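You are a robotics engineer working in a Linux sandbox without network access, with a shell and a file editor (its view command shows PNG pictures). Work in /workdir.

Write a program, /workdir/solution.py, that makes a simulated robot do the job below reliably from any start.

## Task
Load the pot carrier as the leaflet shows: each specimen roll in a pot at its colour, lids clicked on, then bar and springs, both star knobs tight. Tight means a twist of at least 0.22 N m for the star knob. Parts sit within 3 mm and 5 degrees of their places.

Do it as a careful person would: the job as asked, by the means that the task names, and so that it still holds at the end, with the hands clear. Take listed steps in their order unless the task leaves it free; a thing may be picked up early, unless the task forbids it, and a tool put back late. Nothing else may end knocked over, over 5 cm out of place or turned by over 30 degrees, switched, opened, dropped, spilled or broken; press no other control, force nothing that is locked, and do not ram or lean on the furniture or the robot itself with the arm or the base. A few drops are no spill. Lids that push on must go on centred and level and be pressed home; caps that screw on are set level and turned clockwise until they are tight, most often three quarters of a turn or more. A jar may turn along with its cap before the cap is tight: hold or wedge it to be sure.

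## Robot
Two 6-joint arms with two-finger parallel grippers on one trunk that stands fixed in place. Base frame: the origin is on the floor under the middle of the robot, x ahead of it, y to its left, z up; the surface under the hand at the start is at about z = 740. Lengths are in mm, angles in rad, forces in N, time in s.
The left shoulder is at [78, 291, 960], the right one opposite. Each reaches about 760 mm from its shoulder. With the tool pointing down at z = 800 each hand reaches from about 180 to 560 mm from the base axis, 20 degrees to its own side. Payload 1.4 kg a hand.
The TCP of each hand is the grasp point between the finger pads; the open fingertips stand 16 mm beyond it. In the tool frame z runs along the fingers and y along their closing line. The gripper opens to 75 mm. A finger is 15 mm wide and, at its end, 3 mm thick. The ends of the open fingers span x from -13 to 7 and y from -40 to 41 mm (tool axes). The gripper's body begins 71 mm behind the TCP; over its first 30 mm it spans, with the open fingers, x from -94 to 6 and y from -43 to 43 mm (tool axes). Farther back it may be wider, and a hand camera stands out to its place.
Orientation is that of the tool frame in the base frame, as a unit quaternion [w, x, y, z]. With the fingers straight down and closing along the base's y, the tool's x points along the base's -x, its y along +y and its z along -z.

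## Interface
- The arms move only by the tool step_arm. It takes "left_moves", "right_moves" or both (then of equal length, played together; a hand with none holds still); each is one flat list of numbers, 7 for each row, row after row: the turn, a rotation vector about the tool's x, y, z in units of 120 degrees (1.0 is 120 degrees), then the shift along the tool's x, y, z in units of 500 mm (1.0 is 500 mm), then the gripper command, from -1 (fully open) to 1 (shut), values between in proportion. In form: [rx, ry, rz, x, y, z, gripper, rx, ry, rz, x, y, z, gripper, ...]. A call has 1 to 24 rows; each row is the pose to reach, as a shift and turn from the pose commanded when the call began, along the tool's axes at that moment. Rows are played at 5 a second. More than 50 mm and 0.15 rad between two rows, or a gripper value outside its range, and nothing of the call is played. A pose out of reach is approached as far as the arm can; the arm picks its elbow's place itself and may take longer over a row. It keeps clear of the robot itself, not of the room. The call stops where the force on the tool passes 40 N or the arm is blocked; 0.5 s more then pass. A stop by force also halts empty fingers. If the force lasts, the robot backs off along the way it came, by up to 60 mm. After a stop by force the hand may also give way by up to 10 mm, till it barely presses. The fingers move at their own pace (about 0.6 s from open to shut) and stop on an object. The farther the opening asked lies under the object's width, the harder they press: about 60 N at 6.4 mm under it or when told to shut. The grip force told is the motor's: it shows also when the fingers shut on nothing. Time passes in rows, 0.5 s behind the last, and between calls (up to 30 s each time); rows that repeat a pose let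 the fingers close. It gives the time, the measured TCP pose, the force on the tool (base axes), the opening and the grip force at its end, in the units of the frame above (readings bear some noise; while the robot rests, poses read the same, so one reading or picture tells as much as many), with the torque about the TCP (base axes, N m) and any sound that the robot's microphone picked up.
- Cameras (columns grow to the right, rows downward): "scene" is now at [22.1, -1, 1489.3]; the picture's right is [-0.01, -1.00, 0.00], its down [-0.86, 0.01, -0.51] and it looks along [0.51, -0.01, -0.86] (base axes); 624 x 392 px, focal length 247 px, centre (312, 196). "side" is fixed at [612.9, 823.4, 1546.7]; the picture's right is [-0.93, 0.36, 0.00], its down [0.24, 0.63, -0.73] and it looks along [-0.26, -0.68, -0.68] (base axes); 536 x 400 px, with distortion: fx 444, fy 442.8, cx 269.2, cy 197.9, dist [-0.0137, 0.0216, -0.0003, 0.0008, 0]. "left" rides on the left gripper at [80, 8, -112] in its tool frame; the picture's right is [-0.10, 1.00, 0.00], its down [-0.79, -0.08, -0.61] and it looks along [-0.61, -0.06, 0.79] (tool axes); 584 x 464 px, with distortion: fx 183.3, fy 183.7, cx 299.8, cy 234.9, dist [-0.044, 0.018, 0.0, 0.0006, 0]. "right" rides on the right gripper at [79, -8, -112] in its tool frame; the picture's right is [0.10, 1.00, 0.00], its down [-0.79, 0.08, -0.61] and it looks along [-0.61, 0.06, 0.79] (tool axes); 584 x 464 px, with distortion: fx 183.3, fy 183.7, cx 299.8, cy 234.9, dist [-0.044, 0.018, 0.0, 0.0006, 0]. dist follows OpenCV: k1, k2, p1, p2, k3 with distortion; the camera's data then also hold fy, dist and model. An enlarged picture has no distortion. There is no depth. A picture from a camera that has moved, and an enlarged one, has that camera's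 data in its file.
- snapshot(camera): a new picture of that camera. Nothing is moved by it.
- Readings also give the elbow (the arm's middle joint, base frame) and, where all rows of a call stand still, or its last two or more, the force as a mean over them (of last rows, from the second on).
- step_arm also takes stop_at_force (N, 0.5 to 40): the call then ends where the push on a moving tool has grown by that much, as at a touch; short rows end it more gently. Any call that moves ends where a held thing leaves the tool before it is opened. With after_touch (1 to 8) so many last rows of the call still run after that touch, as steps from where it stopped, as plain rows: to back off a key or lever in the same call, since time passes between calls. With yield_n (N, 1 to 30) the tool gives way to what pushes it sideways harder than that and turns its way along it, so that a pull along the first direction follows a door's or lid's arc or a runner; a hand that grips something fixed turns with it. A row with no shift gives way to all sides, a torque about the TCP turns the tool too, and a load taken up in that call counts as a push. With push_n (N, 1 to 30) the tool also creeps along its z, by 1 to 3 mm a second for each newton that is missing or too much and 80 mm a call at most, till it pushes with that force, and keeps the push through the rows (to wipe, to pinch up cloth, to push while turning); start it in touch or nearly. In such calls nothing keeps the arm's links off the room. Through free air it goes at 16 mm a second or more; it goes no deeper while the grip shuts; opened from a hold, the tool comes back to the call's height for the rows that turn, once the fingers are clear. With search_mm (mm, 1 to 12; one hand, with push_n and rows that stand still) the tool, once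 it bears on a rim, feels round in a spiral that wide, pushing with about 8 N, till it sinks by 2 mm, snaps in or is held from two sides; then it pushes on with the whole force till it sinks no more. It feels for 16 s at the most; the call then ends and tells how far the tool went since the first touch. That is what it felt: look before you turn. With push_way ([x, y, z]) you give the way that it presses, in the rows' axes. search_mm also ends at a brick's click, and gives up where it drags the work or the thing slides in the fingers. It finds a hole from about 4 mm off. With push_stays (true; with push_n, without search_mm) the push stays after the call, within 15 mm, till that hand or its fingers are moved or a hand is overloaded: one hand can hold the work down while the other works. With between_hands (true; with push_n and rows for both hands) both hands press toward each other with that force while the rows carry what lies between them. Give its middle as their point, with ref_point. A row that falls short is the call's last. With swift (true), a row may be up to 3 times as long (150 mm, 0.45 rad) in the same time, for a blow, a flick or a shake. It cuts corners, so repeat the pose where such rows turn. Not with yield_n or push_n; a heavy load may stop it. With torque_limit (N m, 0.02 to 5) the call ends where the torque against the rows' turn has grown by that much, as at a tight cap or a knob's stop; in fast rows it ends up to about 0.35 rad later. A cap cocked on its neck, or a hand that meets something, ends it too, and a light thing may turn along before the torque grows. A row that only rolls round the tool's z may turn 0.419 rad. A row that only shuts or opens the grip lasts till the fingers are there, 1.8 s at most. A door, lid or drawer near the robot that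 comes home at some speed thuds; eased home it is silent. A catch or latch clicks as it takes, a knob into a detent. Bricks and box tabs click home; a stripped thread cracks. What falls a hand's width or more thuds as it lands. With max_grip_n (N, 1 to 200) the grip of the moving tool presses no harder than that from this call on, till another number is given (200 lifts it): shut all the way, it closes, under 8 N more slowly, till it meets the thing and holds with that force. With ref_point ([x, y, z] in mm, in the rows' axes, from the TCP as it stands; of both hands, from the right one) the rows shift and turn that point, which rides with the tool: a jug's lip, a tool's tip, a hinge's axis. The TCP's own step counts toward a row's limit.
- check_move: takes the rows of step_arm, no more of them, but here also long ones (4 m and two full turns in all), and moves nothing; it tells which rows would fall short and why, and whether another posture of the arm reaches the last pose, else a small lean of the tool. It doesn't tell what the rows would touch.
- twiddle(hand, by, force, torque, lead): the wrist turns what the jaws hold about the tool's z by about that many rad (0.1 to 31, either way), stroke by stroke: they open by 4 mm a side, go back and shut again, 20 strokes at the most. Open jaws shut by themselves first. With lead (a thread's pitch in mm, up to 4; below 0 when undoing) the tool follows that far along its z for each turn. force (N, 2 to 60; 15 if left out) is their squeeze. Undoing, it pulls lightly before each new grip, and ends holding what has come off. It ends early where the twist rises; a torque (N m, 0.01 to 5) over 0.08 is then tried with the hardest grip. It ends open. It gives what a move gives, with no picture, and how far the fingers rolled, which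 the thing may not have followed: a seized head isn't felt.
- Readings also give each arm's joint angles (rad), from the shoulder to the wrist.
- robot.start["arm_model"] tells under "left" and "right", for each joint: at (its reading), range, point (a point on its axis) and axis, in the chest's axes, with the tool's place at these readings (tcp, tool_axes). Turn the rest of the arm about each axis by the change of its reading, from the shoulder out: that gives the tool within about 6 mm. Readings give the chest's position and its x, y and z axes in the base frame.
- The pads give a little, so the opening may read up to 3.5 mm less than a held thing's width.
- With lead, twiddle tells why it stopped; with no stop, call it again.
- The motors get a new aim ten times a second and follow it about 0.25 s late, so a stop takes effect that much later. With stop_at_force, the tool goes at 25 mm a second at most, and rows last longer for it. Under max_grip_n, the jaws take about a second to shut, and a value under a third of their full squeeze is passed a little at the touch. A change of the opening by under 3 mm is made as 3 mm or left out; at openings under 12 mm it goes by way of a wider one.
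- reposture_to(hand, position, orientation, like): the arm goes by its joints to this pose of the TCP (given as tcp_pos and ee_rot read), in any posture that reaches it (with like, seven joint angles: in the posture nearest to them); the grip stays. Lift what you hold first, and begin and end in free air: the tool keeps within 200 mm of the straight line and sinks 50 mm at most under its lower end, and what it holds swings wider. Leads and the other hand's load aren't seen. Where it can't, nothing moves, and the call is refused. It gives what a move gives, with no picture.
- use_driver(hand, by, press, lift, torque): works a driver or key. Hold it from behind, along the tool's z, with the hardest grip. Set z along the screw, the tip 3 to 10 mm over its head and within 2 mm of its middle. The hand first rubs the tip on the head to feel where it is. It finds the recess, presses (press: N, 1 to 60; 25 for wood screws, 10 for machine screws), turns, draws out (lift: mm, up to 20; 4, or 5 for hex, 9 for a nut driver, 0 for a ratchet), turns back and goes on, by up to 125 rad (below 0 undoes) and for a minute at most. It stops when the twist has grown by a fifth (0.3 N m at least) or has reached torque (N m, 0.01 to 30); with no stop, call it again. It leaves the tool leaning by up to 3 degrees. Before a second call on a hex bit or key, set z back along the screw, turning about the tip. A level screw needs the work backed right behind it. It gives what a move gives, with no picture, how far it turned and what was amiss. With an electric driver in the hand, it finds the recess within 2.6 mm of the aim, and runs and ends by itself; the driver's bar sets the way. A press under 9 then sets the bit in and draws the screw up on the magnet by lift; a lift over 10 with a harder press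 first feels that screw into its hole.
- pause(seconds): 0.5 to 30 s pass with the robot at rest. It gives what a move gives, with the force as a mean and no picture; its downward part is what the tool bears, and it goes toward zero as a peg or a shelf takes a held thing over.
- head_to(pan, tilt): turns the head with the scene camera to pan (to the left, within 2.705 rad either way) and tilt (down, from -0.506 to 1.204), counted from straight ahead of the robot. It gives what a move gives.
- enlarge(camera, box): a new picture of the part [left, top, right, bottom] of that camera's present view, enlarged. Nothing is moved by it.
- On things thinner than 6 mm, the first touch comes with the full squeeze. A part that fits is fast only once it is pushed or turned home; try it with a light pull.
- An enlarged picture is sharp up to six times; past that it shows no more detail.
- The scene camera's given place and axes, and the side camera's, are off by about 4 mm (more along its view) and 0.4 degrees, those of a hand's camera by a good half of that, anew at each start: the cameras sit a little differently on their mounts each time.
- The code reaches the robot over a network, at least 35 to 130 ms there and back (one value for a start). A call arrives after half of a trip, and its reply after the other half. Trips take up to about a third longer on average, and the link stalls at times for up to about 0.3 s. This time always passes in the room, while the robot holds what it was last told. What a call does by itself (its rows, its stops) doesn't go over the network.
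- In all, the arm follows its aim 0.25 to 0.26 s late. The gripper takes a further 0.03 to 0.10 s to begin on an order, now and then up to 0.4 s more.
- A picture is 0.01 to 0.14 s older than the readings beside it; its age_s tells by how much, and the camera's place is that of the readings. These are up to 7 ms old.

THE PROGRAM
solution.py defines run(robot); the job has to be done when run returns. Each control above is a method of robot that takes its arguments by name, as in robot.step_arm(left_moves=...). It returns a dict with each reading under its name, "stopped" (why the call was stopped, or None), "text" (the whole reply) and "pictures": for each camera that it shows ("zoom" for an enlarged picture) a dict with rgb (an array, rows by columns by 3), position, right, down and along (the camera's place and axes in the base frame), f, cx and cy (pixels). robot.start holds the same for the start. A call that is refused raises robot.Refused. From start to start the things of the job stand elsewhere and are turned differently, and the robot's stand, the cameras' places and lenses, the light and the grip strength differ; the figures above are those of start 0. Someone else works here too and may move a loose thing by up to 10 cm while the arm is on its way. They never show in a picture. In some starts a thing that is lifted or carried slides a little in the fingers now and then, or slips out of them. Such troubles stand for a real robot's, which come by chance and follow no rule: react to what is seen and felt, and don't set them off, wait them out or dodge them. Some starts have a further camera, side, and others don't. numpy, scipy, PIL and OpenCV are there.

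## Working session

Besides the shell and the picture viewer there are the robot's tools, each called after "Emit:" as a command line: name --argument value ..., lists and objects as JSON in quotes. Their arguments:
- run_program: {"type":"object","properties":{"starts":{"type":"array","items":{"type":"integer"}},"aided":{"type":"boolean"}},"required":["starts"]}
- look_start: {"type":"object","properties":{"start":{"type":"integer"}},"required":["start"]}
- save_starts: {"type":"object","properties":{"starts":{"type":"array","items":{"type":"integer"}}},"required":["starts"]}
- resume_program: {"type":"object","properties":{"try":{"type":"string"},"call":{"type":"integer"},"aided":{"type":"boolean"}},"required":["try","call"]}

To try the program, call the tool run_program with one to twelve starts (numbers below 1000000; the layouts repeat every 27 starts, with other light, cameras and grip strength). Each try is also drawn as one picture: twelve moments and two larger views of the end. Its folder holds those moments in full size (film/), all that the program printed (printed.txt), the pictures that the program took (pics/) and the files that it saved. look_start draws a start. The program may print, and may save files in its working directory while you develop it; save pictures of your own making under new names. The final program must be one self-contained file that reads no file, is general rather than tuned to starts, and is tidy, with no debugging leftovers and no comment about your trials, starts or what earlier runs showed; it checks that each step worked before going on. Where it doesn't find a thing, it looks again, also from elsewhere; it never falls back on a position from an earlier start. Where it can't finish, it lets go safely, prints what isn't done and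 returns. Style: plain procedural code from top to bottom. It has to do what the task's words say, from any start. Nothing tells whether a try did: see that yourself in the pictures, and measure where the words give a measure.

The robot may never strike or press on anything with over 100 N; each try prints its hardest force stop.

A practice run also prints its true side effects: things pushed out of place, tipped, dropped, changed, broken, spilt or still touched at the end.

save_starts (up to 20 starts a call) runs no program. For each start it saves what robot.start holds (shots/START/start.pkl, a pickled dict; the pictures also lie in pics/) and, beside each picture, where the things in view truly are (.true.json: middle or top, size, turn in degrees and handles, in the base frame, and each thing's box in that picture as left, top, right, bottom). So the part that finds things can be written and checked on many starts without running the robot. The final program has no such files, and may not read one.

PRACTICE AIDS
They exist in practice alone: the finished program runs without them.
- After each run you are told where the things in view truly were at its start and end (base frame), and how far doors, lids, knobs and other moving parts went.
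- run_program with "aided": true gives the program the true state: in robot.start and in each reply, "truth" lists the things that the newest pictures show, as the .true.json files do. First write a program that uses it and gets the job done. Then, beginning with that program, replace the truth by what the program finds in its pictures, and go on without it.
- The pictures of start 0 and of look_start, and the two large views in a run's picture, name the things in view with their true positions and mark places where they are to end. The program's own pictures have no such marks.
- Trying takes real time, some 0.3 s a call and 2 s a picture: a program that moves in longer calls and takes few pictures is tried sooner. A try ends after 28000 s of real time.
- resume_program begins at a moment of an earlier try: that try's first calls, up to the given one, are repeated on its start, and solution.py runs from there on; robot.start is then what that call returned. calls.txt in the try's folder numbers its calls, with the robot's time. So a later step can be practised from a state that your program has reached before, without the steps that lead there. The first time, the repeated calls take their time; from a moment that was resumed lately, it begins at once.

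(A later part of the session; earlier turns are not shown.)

```bash
cd /workdir && cat src/d_search.py src/e_plan.py
```

```text
# ----------------------------------------------------------------------------
# Searching the bench for parts whose place is not known
# ----------------------------------------------------------------------------

CELL = 3.0
BENCH = np.stack(np.meshgrid(np.arange(0, 1050, CELL), np.arange(-810, 930, CELL), indexing="ij"), -1)
SPOT = {"pot": (20, 79), "lid": (27, 10), "roll": (17, 35), "spring": (9, 10), "knob": (17, 20)}  # radius, height


def from_above(views, name, height):
    """A channel of these pictures, laid out on the bench's grid at a height over it; NaN where none shows it."""
    cells = np.dstack([BENCH, np.full(BENCH.shape[:2], TABLE + height)])
    total, weight = np.zeros(BENCH.shape[:2]), np.zeros(BENCH.shape[:2])
    for view in views:
        local = apply(inverse(camera_frame(view)[0]), cells)
        pixels = to_pixels(view, local)
        seen = in_picture(view, pixels) & (local[..., 2] > 45) & (sample_at(robot_mask(view), pixels) == 0)
        total += seen * view["focal"][0] ** 4 * sample_at(channel(view, name), pixels)
        weight += seen * view["focal"][0] ** 4
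    return np.where(weight > 0, total / np.maximum(weight, 1), np.nan).astype(np.float32)


def spots(views, name, radius, height, least=0.04, count=40):
    """Places where a channel shows a patch of about this radius, the clearest first."""
    image = from_above(views, name, height)
    known = np.isfinite(image).astype(np.float32)
    inner, outer = (cv2.GaussianBlur(np.nan_to_num(image), (0, 0), width * radius / CELL)
                    / np.maximum(cv2.GaussianBlur(known, (0, 0), width * radius / CELL), 0.01) for width in (0.55, 1.3))
    strength = (inner - outer) * known
    peaks = (strength > least) & (strength == cv2.dilate(strength, np.ones((5, 5))))
    return BENCH[peaks][np.argsort(-strength[peaks])[:count]]


def on_bench(place, yaw=0.0):
    return pose(turn(2, yaw), [place[0], place[1], TABLE])


def carrier_guesses(views):
    """Poses and label colours for which three or four coloured patches stand in a row like the labels."""
    patches = [(colour, place) for colour in COLOURS for place in spots(views, colour, 10, PLATE_TOP, 0.03, 20)]
    guesses = []
    for (_, first), (_, second) in itertools.permutations(patches, 2):
        span, along = np.linalg.norm(second - first), unit(second - first)
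        steps = round(span / 72)
        if steps not in (2, 3) or abs(span - 72 * steps) > 9 or along[0] * first[1] - along[1] * first[0] < 0:
            continue
        for start in range(4 - steps):
            slots = (first + second) / 2 + np.outer(np.arange(4) - start - steps / 2, 72 * along)
            nearest = [min((np.linalg.norm(place - slot), colour) for colour, place in patches) for slot in slots]
            colours = [colour if miss < 9 else None for miss, colour in nearest]
            absent = [colour for colour in COLOURS if colour not in colours]
            if len(absent) == colours.count(None) < 2:
                frame = on_bench(slots.mean(0), np.arctan2(along[1], along[0])) @ shift(y=-LABEL_Y)
                guesses.append((len(absent), frame, [colour or absent[0] for colour in colours]))
    return [guess[1:] for guess in sorted(guesses, key=lambda guess: guess[0])[:12]]


def bar_guesses(views):
    """The poses at which a red strip as long as the bar stands out most."""
    image = np.nan_to_num(from_above(views, "red", 10))
    offsets = np.stack(np.meshgrid(*[np.arange(-68, 69) * CELL] * 2, indexing="ij"), -1)
    best = []
    for yaw in np.radians(np.arange(-180, 0, 2)):
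        along, across = np.abs(offsets @ turn(2, yaw)[:2, :2]).transpose(2, 0, 1)
        inside, around = (along < 182) & (across < 14), (along < 200) & (across < 30)
        kernel = (inside / inside.sum() - 0.7 * (around & ~inside) / (around & ~inside).sum()).astype(np.float32)
        strength = cv2.filter2D(np.minimum(image, 0.35), -1, kernel, borderType=cv2.BORDER_CONSTANT)
        best.append((strength.max(), on_bench(BENCH.reshape(-1, 2)[strength.argmax()], yaw)))
    return [(frame, ()) for _, frame in sorted(best, key=lambda entry: -entry[0])[:2]]


def slide_to_fit(views, name):
    """Slide a part over the bench to where its first outline fits best; returns that fit's score and pose."""
    best = 0.0, where(name)
    for view in views:
        for line in visible_outlines(view, [name]):
            if line["shape"] is things[name]["shapes"][0] and len(line["depth"]) > 0.5 * line["total"]:
                slope = line["slopes"].mean(0)[:2].T
                move, score = best_move(view, line, slope @ slope.T * 6.0**2)
                score *= min(1.0, 0.55 + 0.5 * len(line["depth"]) / line["total"]) * (0.9 if view["focal"][0] < 400 else 1)
                if score > best[0]:
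                    best = score, shift(*np.linalg.solve(slope, move)) @ where(name)
    return best


def try_guess(views, name, frame):
    """Fit a part to the pictures from a guessed pose; returns the share of its outline that is found."""
    put(name, None, frame, ON_TABLE * 5 + [0, 0, 0, 0, 0, 0.03 * (things[name]["kind"] in ("bar", "carrier"))])
    shares = np.array([fit_view(view, [name])[name] for view in views])
    return shares.prod(1).sum() / max(shares[:, 0].sum(), 0.6)


def part_guesses(views, name, near, spread):
    """The poses at which a round part's outline fits best, with a liking for those near a place."""
    scored = []
    for place in spots(views, things[name]["shapes"][0]["channel"], *SPOT[things[name]["kind"]]):
        put(name, None, on_bench(place), np.zeros(6))
        if stands_free(name) and np.linalg.norm(place - near[:2]) < 1.7 * spread:
            score, frame = slide_to_fit(views, name)
            scored.append((score - 0.75 * max(np.linalg.norm((frame[:3, 3] - near)[:2]) / spread - 1, 0), frame))
    scored.sort(key=lambda entry: -entry[0])
    if DEBUG: log('  guesses', name, [(round(float(s), 2), f[:2, 3].round().tolist()) for s, f in scored[:3]])
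    return [(frame, things[name]["colours"]) for score, frame in scored[:3] if score > 0.5]


def search(views, name, kind, colours=(), near=None):
    """Look for a part in pictures taken from one place; it joins the known things if it is found."""
    add_thing(name, kind, np.eye(4), np.zeros(6), colours)
    if kind in SPOT:
        guesses = part_guesses(views, name, *((where("carrier")[:3, 3], 450) if near is None else (near, 110)))
    else:
        guesses = carrier_guesses(views) if kind == "carrier" else bar_guesses(views)
    before = belief["mean"].copy(), belief["cov"].copy()
    for frame, labels in guesses:
        add_thing(name, kind, frame, np.zeros(6), labels)
        share = try_guess(views, name, frame)
        if DEBUG: log('  share', name, round(share, 2))
        if share > {"roll": 0.55, "carrier": 0.87}.get(kind, 0.7) and stands_free(name):
            return True
        belief["mean"], belief["cov"] = before[0].copy(), before[1].copy()
    del things[name]
    return False


def stands_free(name):
    """Whether a part is within the arms' range and does not stand inside another."""
    place = where(name)[:3, 3]
    if min(np.linalg.norm((place - shoulder(hand))[:2]) for hand in SIDE) > 820:
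        return False
    return all(solid_distance(solid, apply(inverse(where(other)), [place + 6 * UP]))[0] > 0.5 * SIZE.get(things[name]["kind"], (0,))[0]
               for other in things if other != name for solid in things[other]["solids"])


def solid_distance(solid, points):
    """Signed distance of points from a solid, all in the solid's frame."""
    if len(solid) == 2:
        beyond = np.maximum(solid[0] - points, points - solid[1])
    else:
        x, y, radius, bottom, top = solid
        beyond = np.stack([np.hypot(points[..., 0] - x, points[..., 1] - y) - radius,
                           np.maximum(bottom - points[..., 2], points[..., 2] - top)], -1)
    return np.sqrt(np.square(np.maximum(beyond, 0)).sum(-1)) + np.minimum(beyond.max(-1), 0)


def map_clutter(views):
    """Heights that anything other than the job's parts can have, from where the bench does not look plain."""
    busy = np.nan_to_num(from_above(views, "busy", 0)) > 0.33
    eye = camera_frame(views[0])[0][:3, 3]
    own = np.zeros(busy.shape, np.uint8)
    for name in things:
        for solid in things[name]["solids"]:
            corners = apply(where(name), corners_of(solid, 9))
            shadow = eye[:2] + (corners[:, :2] - eye[:2]) * (eye[2] - TABLE) / (eye[2] - corners[:, 2:])
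            cv2.fillConvexPoly(own, cv2.convexHull(((shadow - BENCH[0, 0]) / CELL)[:, ::-1].round().astype(np.int32)), 1)
    depth = (BENCH - where("carrier")[:2, 3]) @ where("carrier")[:2, 1]
    front = min(apply(inverse(where("carrier")), where(name)[:3, 3])[1] for name in things)
    busy = (busy & (own == 0) & (depth > front - 15)).astype(np.uint8)
    _, labels, stats, _ = cv2.connectedComponentsWithStats(busy)
    solid = ((stats[:, cv2.CC_STAT_AREA] > 30)[labels] & (busy > 0)).astype(np.uint8)
    solid = cv2.morphologyEx(solid, cv2.MORPH_CLOSE, cv2.getStructuringElement(cv2.MORPH_ELLIPSE, (25, 25)))
    solid = cv2.morphologyEx(solid, cv2.MORPH_OPEN, np.ones((4, 4)))
    heights, standing = np.zeros(busy.shape, np.uint8), solid > 0
    for height in range(10, 251, 10):
        heights[standing] = height
        shadow = eye[:2] + (BENCH - eye[:2]) * (eye[2] - TABLE) / (eye[2] - TABLE - height)
        standing &= sample_at(solid, ((shadow - BENCH[0, 0]) / CELL)[..., ::-1]) > 0
    return heights


def corners_of(solid, swell):
    """Points that span a solid, swollen sideways and upwards."""
    if len(solid) == 2:
        (x0, y0, bottom), (x1, y1, top) = solid
        return block((x0 - swell, x1 + swell), (y0 - swell, y1 + swell), (bottom, top + swell))
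    x, y, radius, bottom, top = solid
    return lathe([(radius + swell, bottom), (radius + swell, top + swell)], x, y)
# ----------------------------------------------------------------------------
# Planning: which hand takes a part how, and by which way it travels
# ----------------------------------------------------------------------------

MARGINS = (2, 4.5, 8, 14)  # clearances (mm) that are told apart
CROWDING = (np.inf, 3.0, 1.0, 0.3, 12.0)  # price of coming nearer than each; the last is for touching clutter
STRAIGHT = -np.arctan2(LINKS[2, 0], LINKS[2, 2])  # elbow angle of the stretched arm
PAD = 10.0  # parts are held this far beyond the TCP
BACK_OFF = 42.0  # the open hand comes and goes by this much along its fingers
GRIP = {  # height of the pads on the part, opening of the hand, squeeze (N), mass (kg)
    "pot": (62.0, 60.0, 35, 0.1), "roll": (55.0, 46.0, 15, 0.02), "lid": (10.5, 67.0, 30, 0.02),
    "spring": (12.0, 32.0, 15, 0.01), "knob": (18.0, 50.0, 35, 0.02), "bar": (10.0, 44.0, 60, 0.3),
}
ROBOT_BODY = [((-200, -420, 0), (135, 420, 130)), (60, 300, 62, 0, 240), (60, -300, 62, 0, 240)]

room = {}  # heights of the clutter, swollen by each margin


def note_clutter(heights):
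    fine = cv2.resize(heights, None, fx=CELL, fy=CELL, interpolation=cv2.INTER_NEAREST)
    room["clutter"] = np.array([np.zeros_like(fine)] + [cv2.dilate(fine, np.ones((2 * int(margin) + 5,) * 2, np.uint8))
                                                        for margin in MARGINS[1:]] + [cv2.dilate(fine, np.ones((5, 5), np.uint8))])


def relief(*without):
    """Height maps (1 mm cells) of all that stands on the bench, one for each margin."""
    maps = room["clutter"].copy()
    solids = [(shift(z=TABLE), solid) for solid in ROBOT_BODY]
    solids += [(where(name), solid) for name in things if name not in without and things[name]["parent"] not in SIDE
               for solid in things[name]["solids"]]
    for layer, margin in zip(maps, MARGINS):
        drawn = np.zeros_like(layer)
        for corners in sorted((apply(frame, corners_of(solid, margin)) for frame, solid in solids), key=lambda c: c[:, 2].max()):
            hull = cv2.convexHull((8 * (corners[:, :2] - BENCH[0, 0]))[:, ::-1].round().astype(np.int32))
            cv2.fillConvexPoly(drawn, hull, int(np.clip(round(corners[:, 2].max() - TABLE), 0, 255)), shift=3)
        np.maximum(layer, drawn, out=layer)
    return maps


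def skin(low, high, spacing):
    """Points on the faces of a box."""
    points = block(*[np.linspace(a, b, int(np.ceil((b - a) / spacing)) + 1) for a, b in zip(low, high)])
    return points[np.any(np.isclose(points, low) | np.isclose(points, high), 1)]


def hand_points(hand, opening):
    """Points on the fingers, and on the body, wrist and camera of a hand, in its tool frame."""
    finger = []
    for z in (16, 11, 6, 0, -7, -14, -22, -30, -38, -46, -52, -62):
        low, high, thick = (np.interp(-z, -FINGER[:, 0], FINGER[:, column]) for column in (1, 2, 3))
        ring = skin((low, 0, z - 1), (high, thick, z + 1), 7 if z > -25 else 11)
        finger.append(ring[np.isclose(ring[:, 2], z + 1) & (np.isclose(ring[:, 0], low) | np.isclose(ring[:, 0], high)
                                                            | np.isclose(ring[:, 1], 0) | np.isclose(ring[:, 1], thick))] - UP)
    finger = np.vstack(finger) + [0, opening / 2, 0]
    lens = np.array([89, 9 * SIDE[hand], -127])
    wrist = np.vstack([circle(radius, z, -44, count=14) for radius, z in ((33, -100), (33, -120), (50, -140), (55, -166), (45, -195))])
    stalk = np.vstack([skin(place - 9, place + 9, 18) for place in np.linspace([-5, 0, -135], lens, 6)])
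    body = np.vstack([skin((-96, -45, -88), (8, 45, -60), 14), skin(lens - 19, lens + 19, 10), stalk, wrist])
    return np.vstack([finger, finger * [1, -1, 1], body])


def held_points(hand):
    """Points on the underside of whatever a hand holds, in its tool frame."""
    points = [np.zeros((0, 3))]
    for name, thing in things.items():
        if thing["parent"] == hand and thing["kind"] in SIZE:
            radius = SIZE[thing["kind"]][0]
            under = (skin((-182, -14, 0), (182, 14, 0), 7) if thing["kind"] == "bar"
                     else np.vstack([circle(r, 0, count=int(r) + 1) for r in np.arange(radius, 0, -7)]))
            points.append(apply(inverse(where(hand)) @ where(name), under))
    return np.vstack(points)


def crowding(maps, tools, points):
    """For each tool pose, the price of how near these points on the tool come to other things."""
    tools, price = np.asarray(tools, np.float32), np.zeros(len(tools))
    placed = points.astype(np.float32) @ tools[:, :3, :3].transpose(0, 2, 1) + tools[:, None, :3, 3]
    rows, columns = (np.clip(placed[..., axis] - BENCH[0, 0, axis] + 0.5, 0, maps.shape[axis + 1] - 1).astype(np.int32) for axis in (0, 1))
    cells = rows * maps.shape[2] + columns
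    for layer, charge in zip(maps, CROWDING):
        hit = np.any(layer.ravel()[cells] > np.minimum(placed[..., 2] - TABLE, 255), 1)
        price[hit] = np.maximum(price[hit], charge)
    return price


def strain(hand, tool):
    """Price of a tool pose for the arm: it rises towards the joint stops and the stretched arm."""
    q = solve_joints(hand, tool)
    spare = -1 if q is None else joint_room(q - value((hand, "offset")))
    if spare < 0.04 or q[2] < STRAIGHT + 0.16:
        return np.inf
    return 4 * max(0.3 - spare, 0) + 5 * max(STRAIGHT + 0.65 - q[2], 0)


def pinch(point, yaw, lean, cant=0.0):
    """The tool pose that has this point between its pads."""
    return hand_pose(point, yaw, lean, cant) @ shift(z=-PAD)


def grip_prices(hand, maps, tools, opening, rise):
    """Price of coming to each of these poses along the fingers and of leaving it upwards (or the reverse)."""
    ways = np.array([[tool, tool @ shift(z=-BACK_OFF / 3), tool @ shift(z=-BACK_OFF / 1.5), tool @ shift(z=-BACK_OFF),
                      shift(z=rise / 2) @ tool, shift(z=rise) @ tool] for tool in tools])
    price = np.array([strain(hand, way[0]) for way in ways])
    for index in np.flatnonzero(np.isfinite(price)):
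        price[index] = max(price[index], strain(hand, ways[index, 3]), strain(hand, ways[index, 5]))
    points = hand_points(hand, opening)
    for stage in range(ways.shape[1]):
        alive = np.flatnonzero(np.isfinite(price))
        if len(alive):
            price[alive] += crowding(maps, ways[alive, stage], points) * (0.5 if stage == 0 else 0.15)
    return price


def grips_at(maps, kind, point, rise, hands=tuple(SIDE), leans=range(0, 80, 5)):
    """For each hand and lean (degrees) that can hold a round part here, the least price and the yaw for it."""
    options = {}
    offsets = np.radians(np.arange(-108, 109, 12))
    for hand in hands:
        yaws = bearing(hand, point) + offsets
        for lean in leans:
            tools = [pinch(point, yaw, np.radians(lean)) for yaw in yaws]
            price = grip_prices(hand, maps, tools, GRIP[kind][1], rise) + 0.25 * offsets**2 + 0.8 * np.radians(lean) ** 2
            if np.isfinite(price.min()):
                options[hand, lean] = price.min(), yaws[price.argmin()]
    return options


def best_carry(taking, leaving):
    """The cheapest (price, hand, lean, yaw for taking) that suits both ends of a carry."""
    both = [(price + leaving[key][0], *key, yaw) for key, (price, yaw) in taking.items() if key in leaving]
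    return min(both, default=(np.inf, None, None, None))


def free_places(maps, radius):
    """Places among the parts with room for one more, the roomiest first."""
    taken = (maps[1:].max(0)[::4, ::4] > 0).astype(np.uint8)
    space = 4 * cv2.distanceTransform(1 - taken, cv2.DIST_L2, 5)
    places = apply(where("carrier"), block(range(-390, 391, 30), range(-210, 61, 30), [0]))
    cells = np.clip((places[:, :2] - BENCH[0, 0]) / 4, 0, np.array(space.shape) - 1).astype(int)
    return [place for place, free in zip(places, space[cells[:, 0], cells[:, 1]]) if free > radius + 22]


def plan_carry(name, goal, rise):
    """How to take a round part towards its goal: hand, lean, yaw, and a place to set it down on the way (or None)."""
    kind, maps = things[name]["kind"], relief(name)
    grip, start = GRIP[kind][0] * UP, where(name)[:3, 3]
    taking, leaving = grips_at(maps, kind, start + grip, 12), grips_at(maps, kind, goal + grip, rise)
    best = (*best_carry(taking, leaving), None)
    if taking and leaving and best[0] > min(taking.values())[0] + min(leaving.values())[0] + 4:
        first, second = min(taking, key=taking.get)[0], min(leaving, key=leaving.get)[0]
        handy = lambda place: sum((np.linalg.norm((place - shoulder(hand))[:2]) - 420) ** 2 for hand in (first, second))
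        tried = []
        for place in sorted(free_places(maps, SIZE[kind][0]), key=handy):
            if len(tried) < 5 and all(np.linalg.norm(place - other) > 55 for other in tried):
                tried.append(place)
                between = grips_at(maps, kind, place + grip, 12, {first, second})
                there = best_carry(taking, between)
                best = min(best, (there[0] + best_carry(between, leaving)[0] + 2, *there[1:], place), key=lambda plan: plan[0])
    return best


def lifted(hand, tool, rise, back=0.0):
    """Joint angles for a tool pose raised, and drawn in towards the shoulder by at least this much, to stay in reach."""
    inward = unit((shoulder(hand) - tool[:3, 3])[:2])
    for distance in np.arange(back, 260, 10):
        moved = shift(*(distance * inward), rise) @ tool
        if np.isfinite(strain(hand, moved)):
            return solve_joints(hand, moved)
    return None


def between(first, second, step):
    """Joint angles on the straight way from first to second, about step mm apart at the hand."""
    count = int(np.ceil(np.linalg.norm((second - first) * [520, 480, 400, 280, 250, 200]) / step)) + 1
    return np.linspace(first, second, count + 1)[1:]


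def plan_way(hand, start, goal, opening):
    """The corners, in joint angles, of a low way between two poses that keeps the hand and its load clear."""
    maps, points = relief(), np.vstack([hand_points(hand, opening), held_points(hand)])
    ends = [forward(hand, q) for q in (start, goal)]
    best = np.inf, None
    for back, level in itertools.product((0, 70, 140), np.arange(min(end[2, 3] for end in ends), 1140, 18)):
        corners = [q if level <= end[2, 3] and not back else lifted(hand, end, max(level - end[2, 3], 0), back)
                   for q, end in zip((start, goal), ends)]
        if any(corner is None for corner in corners):
            continue
        corners = [start, *corners, goal]
        price = level / 2000 + back / 500
        for number in (1, 0, 2):
            if price < best[0]:
                way = np.array([forward(hand, q) for q in between(corners[number], corners[number + 1], 9)])
                from_ends = np.min([np.linalg.norm(way[:, :3, 3] - end[:3, 3], axis=1) for end in ends], 0)
                charge = np.minimum(crowding(maps, way, points), 100) * np.clip(from_ends / 30, 0.02, 1)
                price += charge.max() * (4 if number == 1 else 1)
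        best = min(best, (price, corners), key=lambda way: way[0])
    return best
```

```bash
cd /workdir && cat dev/lib.py dev/det.py dev/clut.py dev/lay2.py mk.sh; cat dev/exp3.py; cat dev/carriers.json
```

```text
import glob,pickle,sys,time
sys.path.insert(0,'/workdir/dev')
for _f in sorted(glob.glob('/workdir/src/[a-z]_*.py')): exec(compile(open(_f).read(),_f,'exec'))
from mont import mont
np.set_printoptions(precision=2,suppress=True,linewidth=170)
def readpose(r,h):
    w,x,y,z=r[h+'_ee_rot'];return pose(Rotation.from_quat([x,y,z,w]).as_matrix(),r[h+'_tcp_pos'])
def set_arms(r):
    for h in SIDE:
        q=solve_joints(h,readpose(r,h));a=arms.setdefault(h,{'load':0.,'q':q+1})
        if np.abs(q-a['q']).max()>.004: set_slot((h,'play'),PLAY);a['dir']=np.sign(q-a['q']);a['q']=q
        a['opening']=r[h+'_gripper_width']
def draw(view,scale=1,mask=False):
    im=np.clip(view['rgb']*150,0,255).astype(np.uint8)
    if mask and 'mask' in view: im[...,2]=np.where(view['mask']>0,im[...,2]//2+100,im[...,2])
    im=cv2.resize(im,None,fx=scale,fy=scale,interpolation=cv2.INTER_CUBIC)
    for l in view.get('lines',[]):
        for p,g in zip(l['pixels'],l['good']): cv2.circle(im,tuple(int(x) for x in ((p+.5)*scale-.5)*8),8,(0,255,0) if g else (255,0,255),-1,cv2.LINE_AA,3)
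    return im
def kind_of(n):
    n=n.split()[-1]
    return n
def add_truth(th,sig=2.):
    for k,t in enumerate(th):
        kind=kind_of(t['name']);col=(t['name'].split()[0],) if kind=='roll' else ()
        s=ON_TABLE*sig
        if kind=='bar': s[5]=.02
        add_thing(f'{kind}{k}',kind,pose(turn(2,np.radians(t['yaw'])),[*t['centre'][:2],TABLE]),s,col)
def hand_cams(A):
    for h in SIDE:
        ls=[l for l in A if l['cam']==h and not l['zoom']]
        HAND_CAMERA[h]=inverse(readpose(ls[0]['read'],h))@make_view(h,ls[0]['pic'])['pose'] if ls else pose(rotation_of([-.533,-.483,1.415]),[79,-8,-112])

def set_pic(l):
    set_arms(l['read'])
    v=make_view(l['cam'],l['pic'])
    if l['cam'] in SIDE: arms[l['cam']]['q']=solve_joints(l['cam'],v['pose']@inverse(HAND_CAMERA[l['cam']]))
    return v
DEBUG=False

def log(*a): print(*a)
ORDER=[('carrier','carrier',()),('bar','bar',())]+[(f'pot{k}','pot',()) for k in range(4)]+[(f'lid{k}','lid',()) for k in range(4)]+[(c,'roll',(c,)) for c in COLOURS]+[(f'spring{k}','spring',()) for k in range(2)]+[(f'knob{k}','knob',()) for k in range(2)]
from lib import *
import lib
lib.DEBUG=len(sys.argv)>2
ims=[]
ORDER=[('carrier','carrier',()),('bar','bar',())]+[(f'pot{k}','pot',()) for k in range(4)]+[(f'lid{k}','lid',()) for k in range(4)]+[(c,'roll',(c,)) for c in COLOURS]+[(f'spring{k}','spring',()) for k in range(2)]+[(f'knob{k}','knob',()) for k in range(2)]
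for s in eval(sys.argv[1]):
    A=pickle.load(open(f'/workdir/runs/008_start{s}/log.pkl','rb'));t=time.time()
    start_belief();hand_cams(A);set_arms(A[0]['read'])
    V=[make_view('scene',l['pic']) for l in A[:7]]
    out=[]
    for n,k,c in ORDER:
        if not search(V,n,k,c): out.append(n+' MISSING');continue
        p=where(n)[:2,3]
        if k=='carrier': out.append(f"{p} {things[n]['colours']}");continue
        d=min(np.linalg.norm(p-t['centre'][:2]) for t in A[0]['truth'] if kind_of(t['name'])==k)
        out.append(f'{n} {d:.0f}')
    print(s,round(time.time()-t),' '.join(out))
from lib import *
ims=[]
for s in (30,32,38,45,50):
    A=pickle.load(open(f'/workdir/runs/008_start{s}/log.pkl','rb'));t=time.time()
    start_belief();hand_cams(A);set_arms(A[0]['read'])
    V=[make_view('scene',l['pic']) for l in A[:7]]
    print(s,[n for n,k,c in ORDER if not search(V,n,k,c)],time.time()-t)
    note_clutter(map_clutter(V));t=time.time();m=relief();print(time.time()-t)
    if s==30: pickle.dump((room,where('carrier')),open('clutter30.pkl','wb'))
    ims.append(cv2.applyColorMap(np.maximum(m[0],m[4])[::-2,::-2],cv2.COLORMAP_TURBO)[...,::-1])
mont(ims,2)
import json,glob,pickle,numpy as np,cv2
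def truth(s):
    th={}
    for f in glob.glob(f'/workdir/shots/{s%27}/pics/*.true.json'):
        for t in json.load(open(f))['things']:
            th[(t['name'],tuple(t['centre']))]=t
    return list(th.values())
if __name__=='__main__':
  ims=[]
  col={'small':(90,90,90),'red':(0,0,255),'yellow':(0,200,255),'green':(0,160,0),'blue':(255,0,0),'test':(160,160,0),'star':(0,0,0)}
  for s in range(27):
    im=np.full((240,380,3),255,np.uint8)
    P=lambda x,y:(int(210-y/4),int(225-x/4))
    for sy in (300,-300):
        cv2.circle(im,P(60,sy),3,(0,0,0),-1)
        for r in (500,600,700): cv2.circle(im,P(60,sy),r//4,(215,215,215),1)
    rs=[]
    for t in truth(s):
        x,y,z=t['centre']; n=t['name'].split()[0]
        if t['name']=='clamp bar':
            a=np.radians(t['yaw']); cv2.line(im,P(x+182*np.cos(a),y+182*np.sin(a)),P(x-182*np.cos(a),y-182*np.sin(a)),(0,80,255),6)
        else:
            cv2.circle(im,P(x,y),int(t['size'][0]/8),col.get(n,(0,140,200)),-1)
        rs.append((int(min(np.hypot(x-60,y-300),np.hypot(x-60,y+300))),t['name'].split()[-1]))
    rs.sort()
    T=truth(s)
    gaps=sorted((round(np.hypot(*(np.array(a['centre'][:2])-b['centre'][:2]))-a['size'][0]/2-b['size'][0]/2),a['name'].split()[-1],b['name'].split()[-1]) for i,a in enumerate(T) for b in T[:i] if 'bar' not in a['name']+b['name'])
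    print(s,rs[:2],rs[-3:],gaps[:2])
    cv2.putText(im,str(s),(5,20),0,.7,(0,0,255),2); cv2.rectangle(im,(0,0),(379,239),(0,0,0),1)
    ims.append(im)
  ims+= [ims[0]*0]*3
  cv2.imwrite('/workdir/m.png',np.vstack([np.hstack(ims[i:i+5]) for i in range(0,30,5)]))
#!/bin/bash
# experiment builder
(sed '/^if __name__/,$d' dev/kin.py; cat dev/exp_base.py "$@") > solution.py
def run(robot):
    setup(robot)
    park={h:fk(h,[SIDE[h]*1.6,-.45,.3,0,0,0]) for h in SIDE}
    for h in SIDE:
        if now(h)[2,3]<1000: go(h,tool([300,300*SIDE[h],1010],0,.05))
        go(h,park[h])
    pan=robot.start['head pan, tilt'][0]
    keep(robot.head_to(pan=pan,tilt=.97))
    pic('scene',tag='survey')
    for x0 in (40,212,384):
        for y0 in (70,170): pic('scene',[x0,y0,x0+200,y0+126],'survey')
    th=robot.start['truth']
    b=[t for t in th if 'bar' in t['name']][0];c=np.array(b['centre'][:2]);c=c+110*c/np.linalg.norm(c)
    for h in SIDE:
        if h=='right' and pan>.6: continue
        a=radial(h,*c);d=np.hypot(c[0]-60,c[1]-300*SIDE[h])
        for da,r,z,dy,lean in((.45,.7,1020,-.9,.25),(0,.85,960,0,.2),(-.15,.85,980,.9,.5),(.7,.8,960,.2,.1)):
            aa=a+da*SIDE[h];r=min(r*d,470)
            while True:
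                T=tool([60+r*np.cos(aa),300*SIDE[h]+r*np.sin(aa),z],aa+dy*SIDE[h],lean)
                if ok(ik(h,T),.05): break
                r-=10
                assert r>100
            go(h,T);pic(h,tag='cal')
            if dy==0: pic(h,[130,30,470,300],'calz')
        pic(h,[225,170,375,289],'fing')
        go(h,park[h])
    LOG[0]['truth']=th
    dump()
{"0": [548.978355504014, 0.21991322460721774, -1.5666144979139613], "1": [549.1634540347067, 49.789976077611485, -1.5707964054891999], "2": [449.62013788775715, 50.03210953267538, -1.569995092890371], "3": [549.392105763366, -100.69380821616129, -1.567854345172274], "4": [499.30526895899123, -50.17526599923996, -1.5695149195128058], "5": [598.9574053348568, -50.0275656329117, -1.56714736072932], "6": [498.80594165391585, -0.2702390818867242, -1.5680931124862738], "7": [424.0636957866498, 423.6806809291368, -0.7836398073134825], "8": [499.3881476316019, -99.75270090070565, -1.567196089852723], "9": [499.625479134096, -50.246426893094366, -1.5659178234339084], "10": [548.8983671460735, -100.3159818062916, -1.5666623839239329], "12": [498.9791750486491, 50.13798196784933, -1.5690287554532738], "13": [549.3267548281984, -49.791717877688605, -1.567417091786863], "14": [449.2883061743091, -49.43388377463444, -1.566921996337015], "15": [449.0195931846141, 49.860512408329406, -1.5699518650977877], "16": [499.47450030505684, -50.7523504996025, -1.5636619336902033], "17": [549.1675635784461, -99.65518846767203, -1.5648002390182187], "18": [599.2024903182987, -99.80951107896807, -1.567626348194399], "19": [548.429868939325, -50.20776389880315, -1.5657639223663822], "20": [548.9817470198826, 49.45609132420036, -1.5710076457456483], "21": [499.3412124261113, 49.70677769073617, -1.5710758529486948], "22": [449.5085143895735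, -49.56411840242125, -1.5684076527934097], "23": [458.99771296938775, 387.9162336203205, -0.7868102424497687], "24": [499.3, -50.0, -1.571], "25": [499.0126196878589, 50.386056112688436, -1.5661279800644008], "26": [499.0, -50.0, -1.571], "11": [549.0, -100.0, -1.571]}
```

View /workdir/start0/pics/000_scene.png

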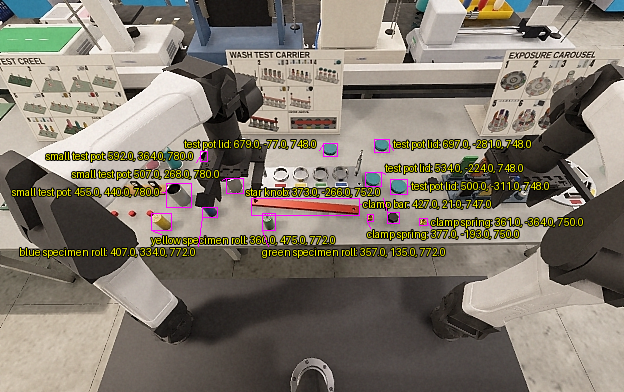

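```bash
cd /workdir && cat dev/exp_base.py dev/exp4.py dev/barr.py dev/fing.py dev/mont.py; ls runs; ls runs/008_start30 runs/008_start30/pics | head -70; cat shots/0/pics/*scene*.true.json | head -c 1500
```

```text
import pickle,time
np.set_printoptions(precision=2,suppress=True,linewidth=170)
S={}
LOG=[]
def setup(robot):
    S['robot']=robot;S['r']=robot.start
    S['cmd']={h:readpose(robot.start,h) for h in SIDE};S['grip']={h:-1. for h in SIDE}
def keep(r):
    if 'time_s' in r and 'left_tcp_pos' in r: S['r']=r
    return r
def now(h): return readpose(S['r'],h)
def joints(h): return canon(h,S['r'][h+'_joint angles'])
def row(C,T,g):
    D=np.linalg.inv(C)@T
    return [*(Rot.from_matrix(D[:3,:3]).as_rotvec()/np.radians(120)),*(D[:3,3]/500),g]
def play(h,Ts,g=None,**kw):
    if g is not None: S['grip'][h]=g
    for i in range(0,len(Ts),24):
        part=Ts[i:i+24]
        rows=[float(x) for T in part for x in row(S['cmd'][h],T,S['grip'][h])]
        r=keep(S['robot'].step_arm(**{h+'_moves':rows},**kw))
        S['cmd'][h]=part[-1]
        if r['stopped']: print('STOP',r['stopped']);S['cmd'][h]=now(h);break
    return r
def line(A,B,mm=35,rad=.11):
    w=Rot.from_matrix(A[:3,:3].T@B[:3,:3]).as_rotvec();d=B[:3,3]-A[:3,3]
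    n=max(1,int(np.ceil(max(np.linalg.norm(d)/mm,np.linalg.norm(w)/rad))))
    return [pose(A[:3,:3]@Rot.from_rotvec(w*k/n).as_matrix(),A[:3,3]+d*k/n) for k in range(1,n+1)]
def jline(h,A,B,mm=35,rad=.11):
    a,b=ik(h,A),ik(h,B)
    if a is None: a=joints(h)
    for n in range(1,200):
        Ts=[A]+[fk(h,a+(b-a)*k/n) for k in range(1,n+1)]
        if all(len(line(x,y,mm,rad))==1 for x,y in zip(Ts,Ts[1:])): return Ts[1:]
def go(h,T,**kw): return play(h,jline(h,S['cmd'][h],T),**kw)
def err(h,T):
    M=now(h);return np.r_[M[:3,3]-T[:3,3],np.degrees(Rot.from_matrix(M[:3,:3]@T[:3,:3].T).as_rotvec())]
def pic(cam,box=None,tag=''):
    r=S['robot'].enlarge(camera=cam,box=[float(b) for b in box]) if box is not None else S['robot'].snapshot(camera=cam)
    p=r['pictures']['zoom' if box is not None else cam]
    LOG.append(dict(cam=cam,tag=tag,zoom=box is not None,pic=p,read={k:v for k,v in S['r'].items() if k not in('pictures','text')},cmd=dict(S['cmd'])))
    return p
def radial(h,x,y): return np.arctan2(y-300*SIDE[h],x-60)
def dump(name='log.pkl'): pickle.dump(LOG,open(name,'wb'))
def run(robot):
    setup(robot)
    h='left'
    out=[]
    def rec(tag,T):
        out.append(dict(tag=tag,cmd=S['cmd'][h],T=T,M=now(h),j=joints(h),f=S['r'][h+'_wrist_force'],m=S['r'][h+'_moment'],t=S['r']['time_s'],text=S['r']['text']))
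    if now(h)[2,3]<1000: go(h,tool([300,300,1010],0,.05))
    T=tool([500,200,930],-.2,.5)
    go(h,T);rec('arrive',T)
    for k in range(3): play(h,[T]*2);rec('same',T)
    for ax in (0,1,2):
      for k in [1,2,3,4,5,6,5,4,3,2,1,0]:
        U=T.copy();U[ax,3]+=k*.7
        play(h,[U]*2);rec('ax%d'%ax,U)
    for P in ([560,120,900],[420,260,920],[600,200,900]):
        T=tool(P,-.2,.6);go(h,T);play(h,[T]);rec('arrive',T)
        for k in range(5):
            C=S['cmd'][h]
            play(h,[fk(h,ik(h,C)+ik(h,T)-ik(h,now(h)))]*2);rec('fix',T)
    pickle.dump(out,open('log.pkl','wb'))
from lib import *
for x,y in((600,-50),(600,-100),(550,0)):
    F=on_bench([x,y],-np.pi/2)
    for off in (0,30,60,90):
      res=[]
      for h in SIDE:
       for flip in (0,np.pi):
        best=None
        for cant in range(0,40,1):
            for lean in range(-28,46,4):
              for o in(-off,off):
                for sg in (1,-1):
                    T=F@shift(o,0,153)@hand_pose([0,0,0],flip,np.radians(lean),sg*np.radians(cant))@shift(z=-10)
                    q=solve_joints(h,T)
                    if joint_room(q)>.06 and q[2]>-1.33+.25 and (best is None or abs(lean)<abs(best[2])): best=(cant,h,lean,round(flip),o)
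            if best: break
        res.append(best)
      print(x,y,off,res)
from lib import *
D=[]
for s in (30,32,34,38,45,50):
    B=pickle.load(open(f'/workdir/runs/008_start{s}/log.pkl','rb'))
    for h in SIDE:
        ls=[l for l in B if l['cam']==h]
        if not ls: continue
        X=np.mean([inverse(readpose(l['read'],h))@make_view(h,l['pic'])['pose'] for l in ls],0)
        D+=[((s,h),X,make_view(h,l['pic']),l['read'][h+'_gripper_width']) for l in ls if l['tag']=='fing']
A=pickle.load(open('/workdir/runs/007_start2/w.pkl','rb'))
X=inverse(readpose(A[50]['read'],'left'))@make_view('left',A[50]['pic'])['pose']
D+=[((2,'left'),X,make_view('left',A[i]['pic']),A[i]['read']['left_gripper_width']) for i in (51,53,55)]
nz=len(D)
for s in range(27):
    d=pickle.load(open(f'/workdir/shots/{s}/start.pkl','rb'))
    for h in SIDE:
        v=make_view(h,d['pictures'][h]);D.append(((s,h),inverse(readpose(d,h))@v['pose'],v,75.))
keys=sorted({d[0] for d in D});M={k:np.zeros(6) for k in keys}
P=np.array([[0,0,16],[0,2.5,16],[-12,0,14],[-29,0,-10],[5,6,0],[5,0,0.]]);P0=P.copy()
SG=np.array([[2,.3,.1],[2,1,.3],[4,.3,2],[5,1,.01],[2,2,.01],[.01,.01,.01]])
def pts(P,w,side): return P*[1,side,1]+[0,side*w/2,0]
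for it,slack in enumerate((3,3,2,2,1.5,1,.7,.5,.4,.3,.2,.2)):
    n=6*len(keys);H=np.zeros((n+P.size,)*2);b=np.zeros(n+P.size);R=[]
    for k,X,v,w in D:
        C=X@small_pose(M[k]);v['lines']=[]
        for side in(-1,1):
            Q=pts(P,w,side);l=outline(v,C,Q);l['shape']=shape(Q,'dark');pm=v['focal'][0]/l['depth']
            l['pixels']=l['pixels']-.5*l['normals']
            gr=np.einsum('nij,nj->ni',l['slopes'],l['normals']);J=np.zeros((len(gr),len(b)));i=6*keys.index(k)
            J[:,i:i+3]=-gr@X[:3,:3];J[:,i+3:i+6]=-np.cross(l['places']-C[:3,3],gr)@C[:3,:3]
            for m,p in enumerate(l['places']):
                best=min((np.linalg.norm(Q[a]+t*(Q[c]-Q[a])-p),a,c,t) for a in range(len(Q)) for c in range(a) for t in [np.clip((p-Q[a])@(Q[c]-Q[a])/np.sum((Q[c]-Q[a])**2),0,1)])
                _,a,c,t=best;J[m,n+3*a:n+3*a+3]+=(1-t)*gr[m]*[1,side,1];J[m,n+3*c:n+3*c+3]+=t*gr[m]*[1,side,1]
            noise=np.hypot(.3,.15*pm);sl=np.hypot(noise,slack*pm)
            o,s=find_edges(v,l,3*sl+.5);ok=s>.2;l['good']=ok&(abs(o)<2.5*noise);v['lines'].append(l)
            wt=ok/(1+(o/1.5/sl)**2)**2/noise**2*8/len(o);H+=J.T*wt@J;b+=J.T@(wt*o)
            if pm[0]>3:R+=list((o/pm)[ok])
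    x=np.r_[np.ravel([M[k] for k in keys]),(P-P0).ravel()];sg=np.r_[np.tile([2.5,2.5,2.5,.004,.004,.004],len(keys)),SG.ravel()]
    x+=np.linalg.solve(H+np.diag(sg**-2),b-x/sg**2)
    for j,k in enumerate(keys): M[k]=x[6*j:6*j+6]
    P=P0+x[n:].reshape(-1,3)
print(P,np.percentile(R,[5,25,50,75,95]))
for h in SIDE:
    m=np.array([M[k] for k in keys if k[1]==h]);print(h,m.mean(0),m.std(0),M[2,h])
mont([draw(d[2])[30:330] for d in D[0:nz:3]+D[nz-1:nz]],2,scale=1.4)
import cv2,numpy as np
def mont(ims,cols,name='/workdir/m.png',scale=1.,rgb=True):
    ims=[cv2.resize(i,None,fx=scale,fy=scale,interpolation=cv2.INTER_AREA if scale<1 else cv2.INTER_CUBIC) if scale!=1 else i for i in ims]
    H=max(i.shape[0] for i in ims);W=max(i.shape[1] for i in ims)
    rows=(len(ims)+cols-1)//cols
    out=np.zeros((rows*H,cols*W,3),np.uint8)
    for k,i in enumerate(ims):
        if i.ndim==2: i=np.dstack([i]*3)
        out[k//cols*H:k//cols*H+i.shape[0],k%cols*W:k%cols*W+i.shape[1]]=i
    cv2.imwrite(name,out[...,::-1] if rgb else out)
003_start1
004_start3
005_start3
006_start3
007_start2
008_start30
008_start32
008_start34
008_start38
008_start45
008_start50
009_start2
009_start30
010_start2
runs/008_start30:
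calls.txt
film
film.png
log.pkl
pics
printed.txt
solution.py

runs/008_start30/pics:
000_left.json
000_left.png
000_right.json
000_right.png
000_scene.json
000_scene.png
000_side.json
000_side.png
005_scene.json
005_scene.png
006_zoom.json
006_zoom.png
007_zoom.json
007_zoom.png
008_zoom.json
008_zoom.png
009_zoom.json
009_zoom.png
010_zoom.json
010_zoom.png
011_zoom.json
011_zoom.png
015_left.json
015_left.png
017_left.json
017_left.png
018_zoom.json
018_zoom.png
020_left.json
020_left.png
022_left.json
022_left.png
023_zoom.json
023_zoom.png
028_right.json
028_right.png
030_right.json
030_right.png
031_zoom.json
031_zoom.png
033_right.json
033_right.png
036_right.json
036_right.png
037_zoom.json
037_zoom.png
{"time_s": 0.0, "things": [{"name": "small test pot", "centre": [455.0, 440.0, 780.0], "size": [46.0, 46.0, 80.0], "yaw": 69.0, "tilt": 0, "foot_top_z": [740.0, 820.0], "box": [166, 183, 191, 207]}, {"name": "red specimen roll", "centre": [485.0, 345.0, 772.0], "size": [31.0, 31.0, 64.0], "yaw": -11.0, "tilt": 0, "foot_top_z": [740.0, 803.0]}, {"name": "small test pot", "centre": [507.0, 268.0, 780.0], "size": [46.0, 46.0, 80.0], "yaw": 36.0, "tilt": 0, "foot_top_z": [740.0, 820.0], "box": [226, 178, 243, 193]}, {"name": "yellow specimen roll", "centre": [360.0, 475.0, 772.0], "size": [31.0, 31.0, 64.0], "yaw": -159.0, "tilt": 0, "foot_top_z": [740.0, 803.0], "box": [151, 213, 171, 230]}, {"name": "small test pot", "centre": [592.0, 364.0, 780.0], "size": [46.0, 46.0, 80.0], "yaw": 97.0, "tilt": 0, "foot_top_z": [740.0, 820.0], "box": [200, 151, 207, 161]}, {"name": "green specimen roll", "centre": [357.0, 135.0, 772.0], "size": [31.0, 31.0, 64.0], "yaw": 61.0, "tilt": 0, "foot_top_z": [740.0, 803.0], "box": [262, 213, 275, 230]}, {"name": "small test pot", "centre":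 [649.0, 248.0, 780.0], "size": [46.0, 46.0, 80.0], "yaw": 128.0, "tilt": 0, "foot_top_z": [740.0, 820.0]}, {"name": "blue specimen roll", "centre": [407.0, 334.0, 772.0], "size": [31.0, 31.0, 64.0], "yaw": 175.0, "tilt": 0, "foot_top_z": [740.0, 803.0], "box": [202, 207, 217, 217]}, {"name": "clamp bar", "centre": [427.0, 21.0, 747.0], "size": [364.0, 28.0, 14.0], "yaw": -96.0, "tilt": 0, "foot_top_z": [740.0, 75
```

View /workdir/runs/008_start30/film.png

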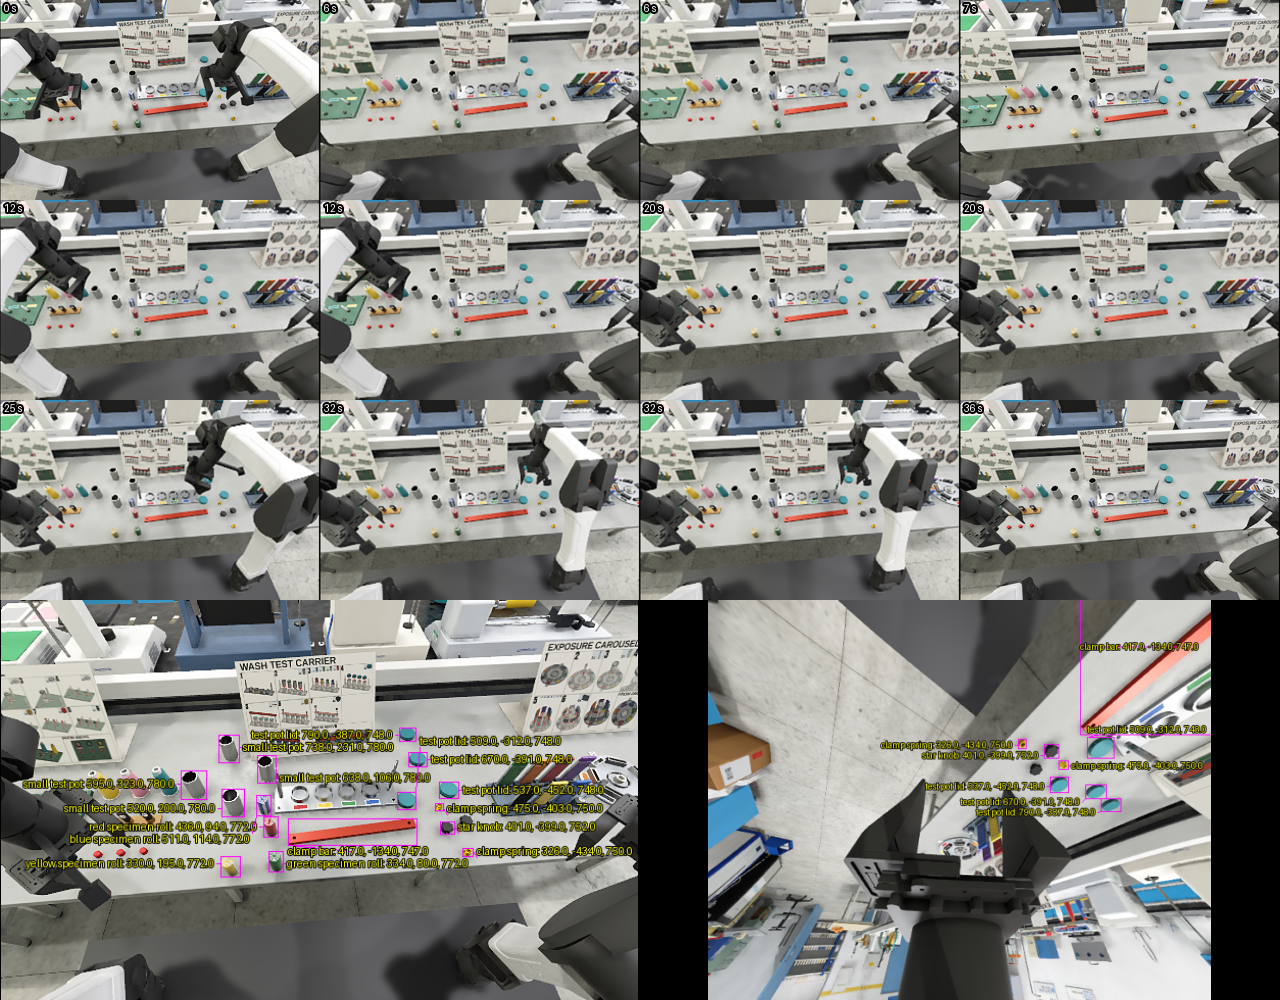

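```bash
cd /workdir && ls runs/008_start30/film; cat runs/008_start30/calls.txt | head -20; cat runs/008_start30/printed.txt | tail -20; python3 -c "
import pickle
A=pickle.load(open('runs/010_start2/log.pkl','rb'))
print(A[0]['text']); print(A[0]['f'],A[0]['m'])
for a in A[::4]: print(a['tag'],a['f'],a['m'])
"
```

```text
00_0s.png
01_6s.png
02_6s.png
03_7s.png
04_12s.png
05_12s.png
06_20s.png
07_20s.png
08_25s.png
09_32s.png
10_32s.png
11_36s.png
1 2.8 s step_arm
2 5.6 s step_arm
3 6.7 s head_to
4 6.8 s snapshot
5 6.9 s enlarge
6 7.0 s enlarge
7 7.2 s enlarge
8 7.2 s enlarge
9 7.4 s enlarge
10 7.5 s enlarge
11 11.1 s step_arm
12 12.1 s step_arm
13 12.2 s snapshot
14 14.2 s step_arm
15 14.3 s snapshot
16 14.4 s enlarge
17 15.8 s step_arm
18 15.9 s snapshot
19 16.8 s step_arm
20 16.9 s snapshot
time_s: 3.6
left_tcp_pos: [499.0, 198.2, 931.6]
left_ee_rot: [0.248, 0.097, 0.964, -0.024]
left_wrist_force: [0.7, 0.5, -0.3]
left_moment: [-0.03, 0.02, -0.03]
left_gripper_width: 75.0
left_gripper_force: 0.1
left_joint angles: [0.23, 0.405, 0.0, 1.562, 0.672, 1.587, 0.026]
left_elbow: [180.9, 272.0, 1203.0]
right_tcp_pos: [398.2, -299.3, 883.5]
right_ee_rot: [-0.001, -0.003, 1.0, -0.002]
right_wrist_force: [0.2, 0.1, -0.8]
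right_moment: [-0.01, -0.01, 0.02]
right_gripper_width: 75.0
right_gripper_force: 0.0
right_joint angles: [0.003, 0.475, 0.0, 1.623, 1.045, 1.574, -0.002]
right_elbow: [200.8, -298.9, 1195.0]
left joints allow a turn about the tool's z of: [2.094, -2.094]
chest position: [-0.1, -0.1, 960.1]
chest axes: [[1.0, 0.0, 0.0], [0.0, 1.0, 0.0], [0.0, 0.0, 1.0]]
head pan, tilt: [0.297, 1.094]
[0.7, 0.5, -0.3] [-0.03, 0.02, -0.03]
arrive [0.7, 0.5, -0.3] [-0.03, 0.02, -0.03]
ax0 [-0.5, 0.5, -0.1] [0.02, -0.01, 0.02]
ax0 [-1.1, 0.2, -0.1] [-0.05, 0.01, 0.0]
ax0 [-0.9, 0.1, 0.6] [-0.01, 0.0, -0.01]
ax1 [0.4, -0.4, -0.3] [-0.05, -0.02, 0.02]
ax1 [1.2, -0.7, -0.3] [-0.01, -0.03, 0.0]
ax1 [-0.4, 0.3, -0.1] [0.02, -0.01, 0.0]
ax2 [0.1, 0.9, 0.0] [-0.04, -0.01, -0.01]
ax2 [-1.3, -0.1, -0.6] [-0.05, -0.01, -0.02]
ax2 [0.7, -0.7, 0.2] [0.03, 0.0, 0.02]
arrive [-1.2, 0.5, 0.3] [-0.01, 0.01, 0.01]
fix [-0.6, 0.4, -0.1] [-0.01, 0.01, -0.01]
fix [-0.4, 0.2, 0.1] [0.0, -0.01, 0.0]
arrive [-0.9, 0.3, -0.5] [-0.03, -0.01, -0.03]
fix [-0.4, 0.7, 0.0] [-0.01, 0.0, 0.02]
```

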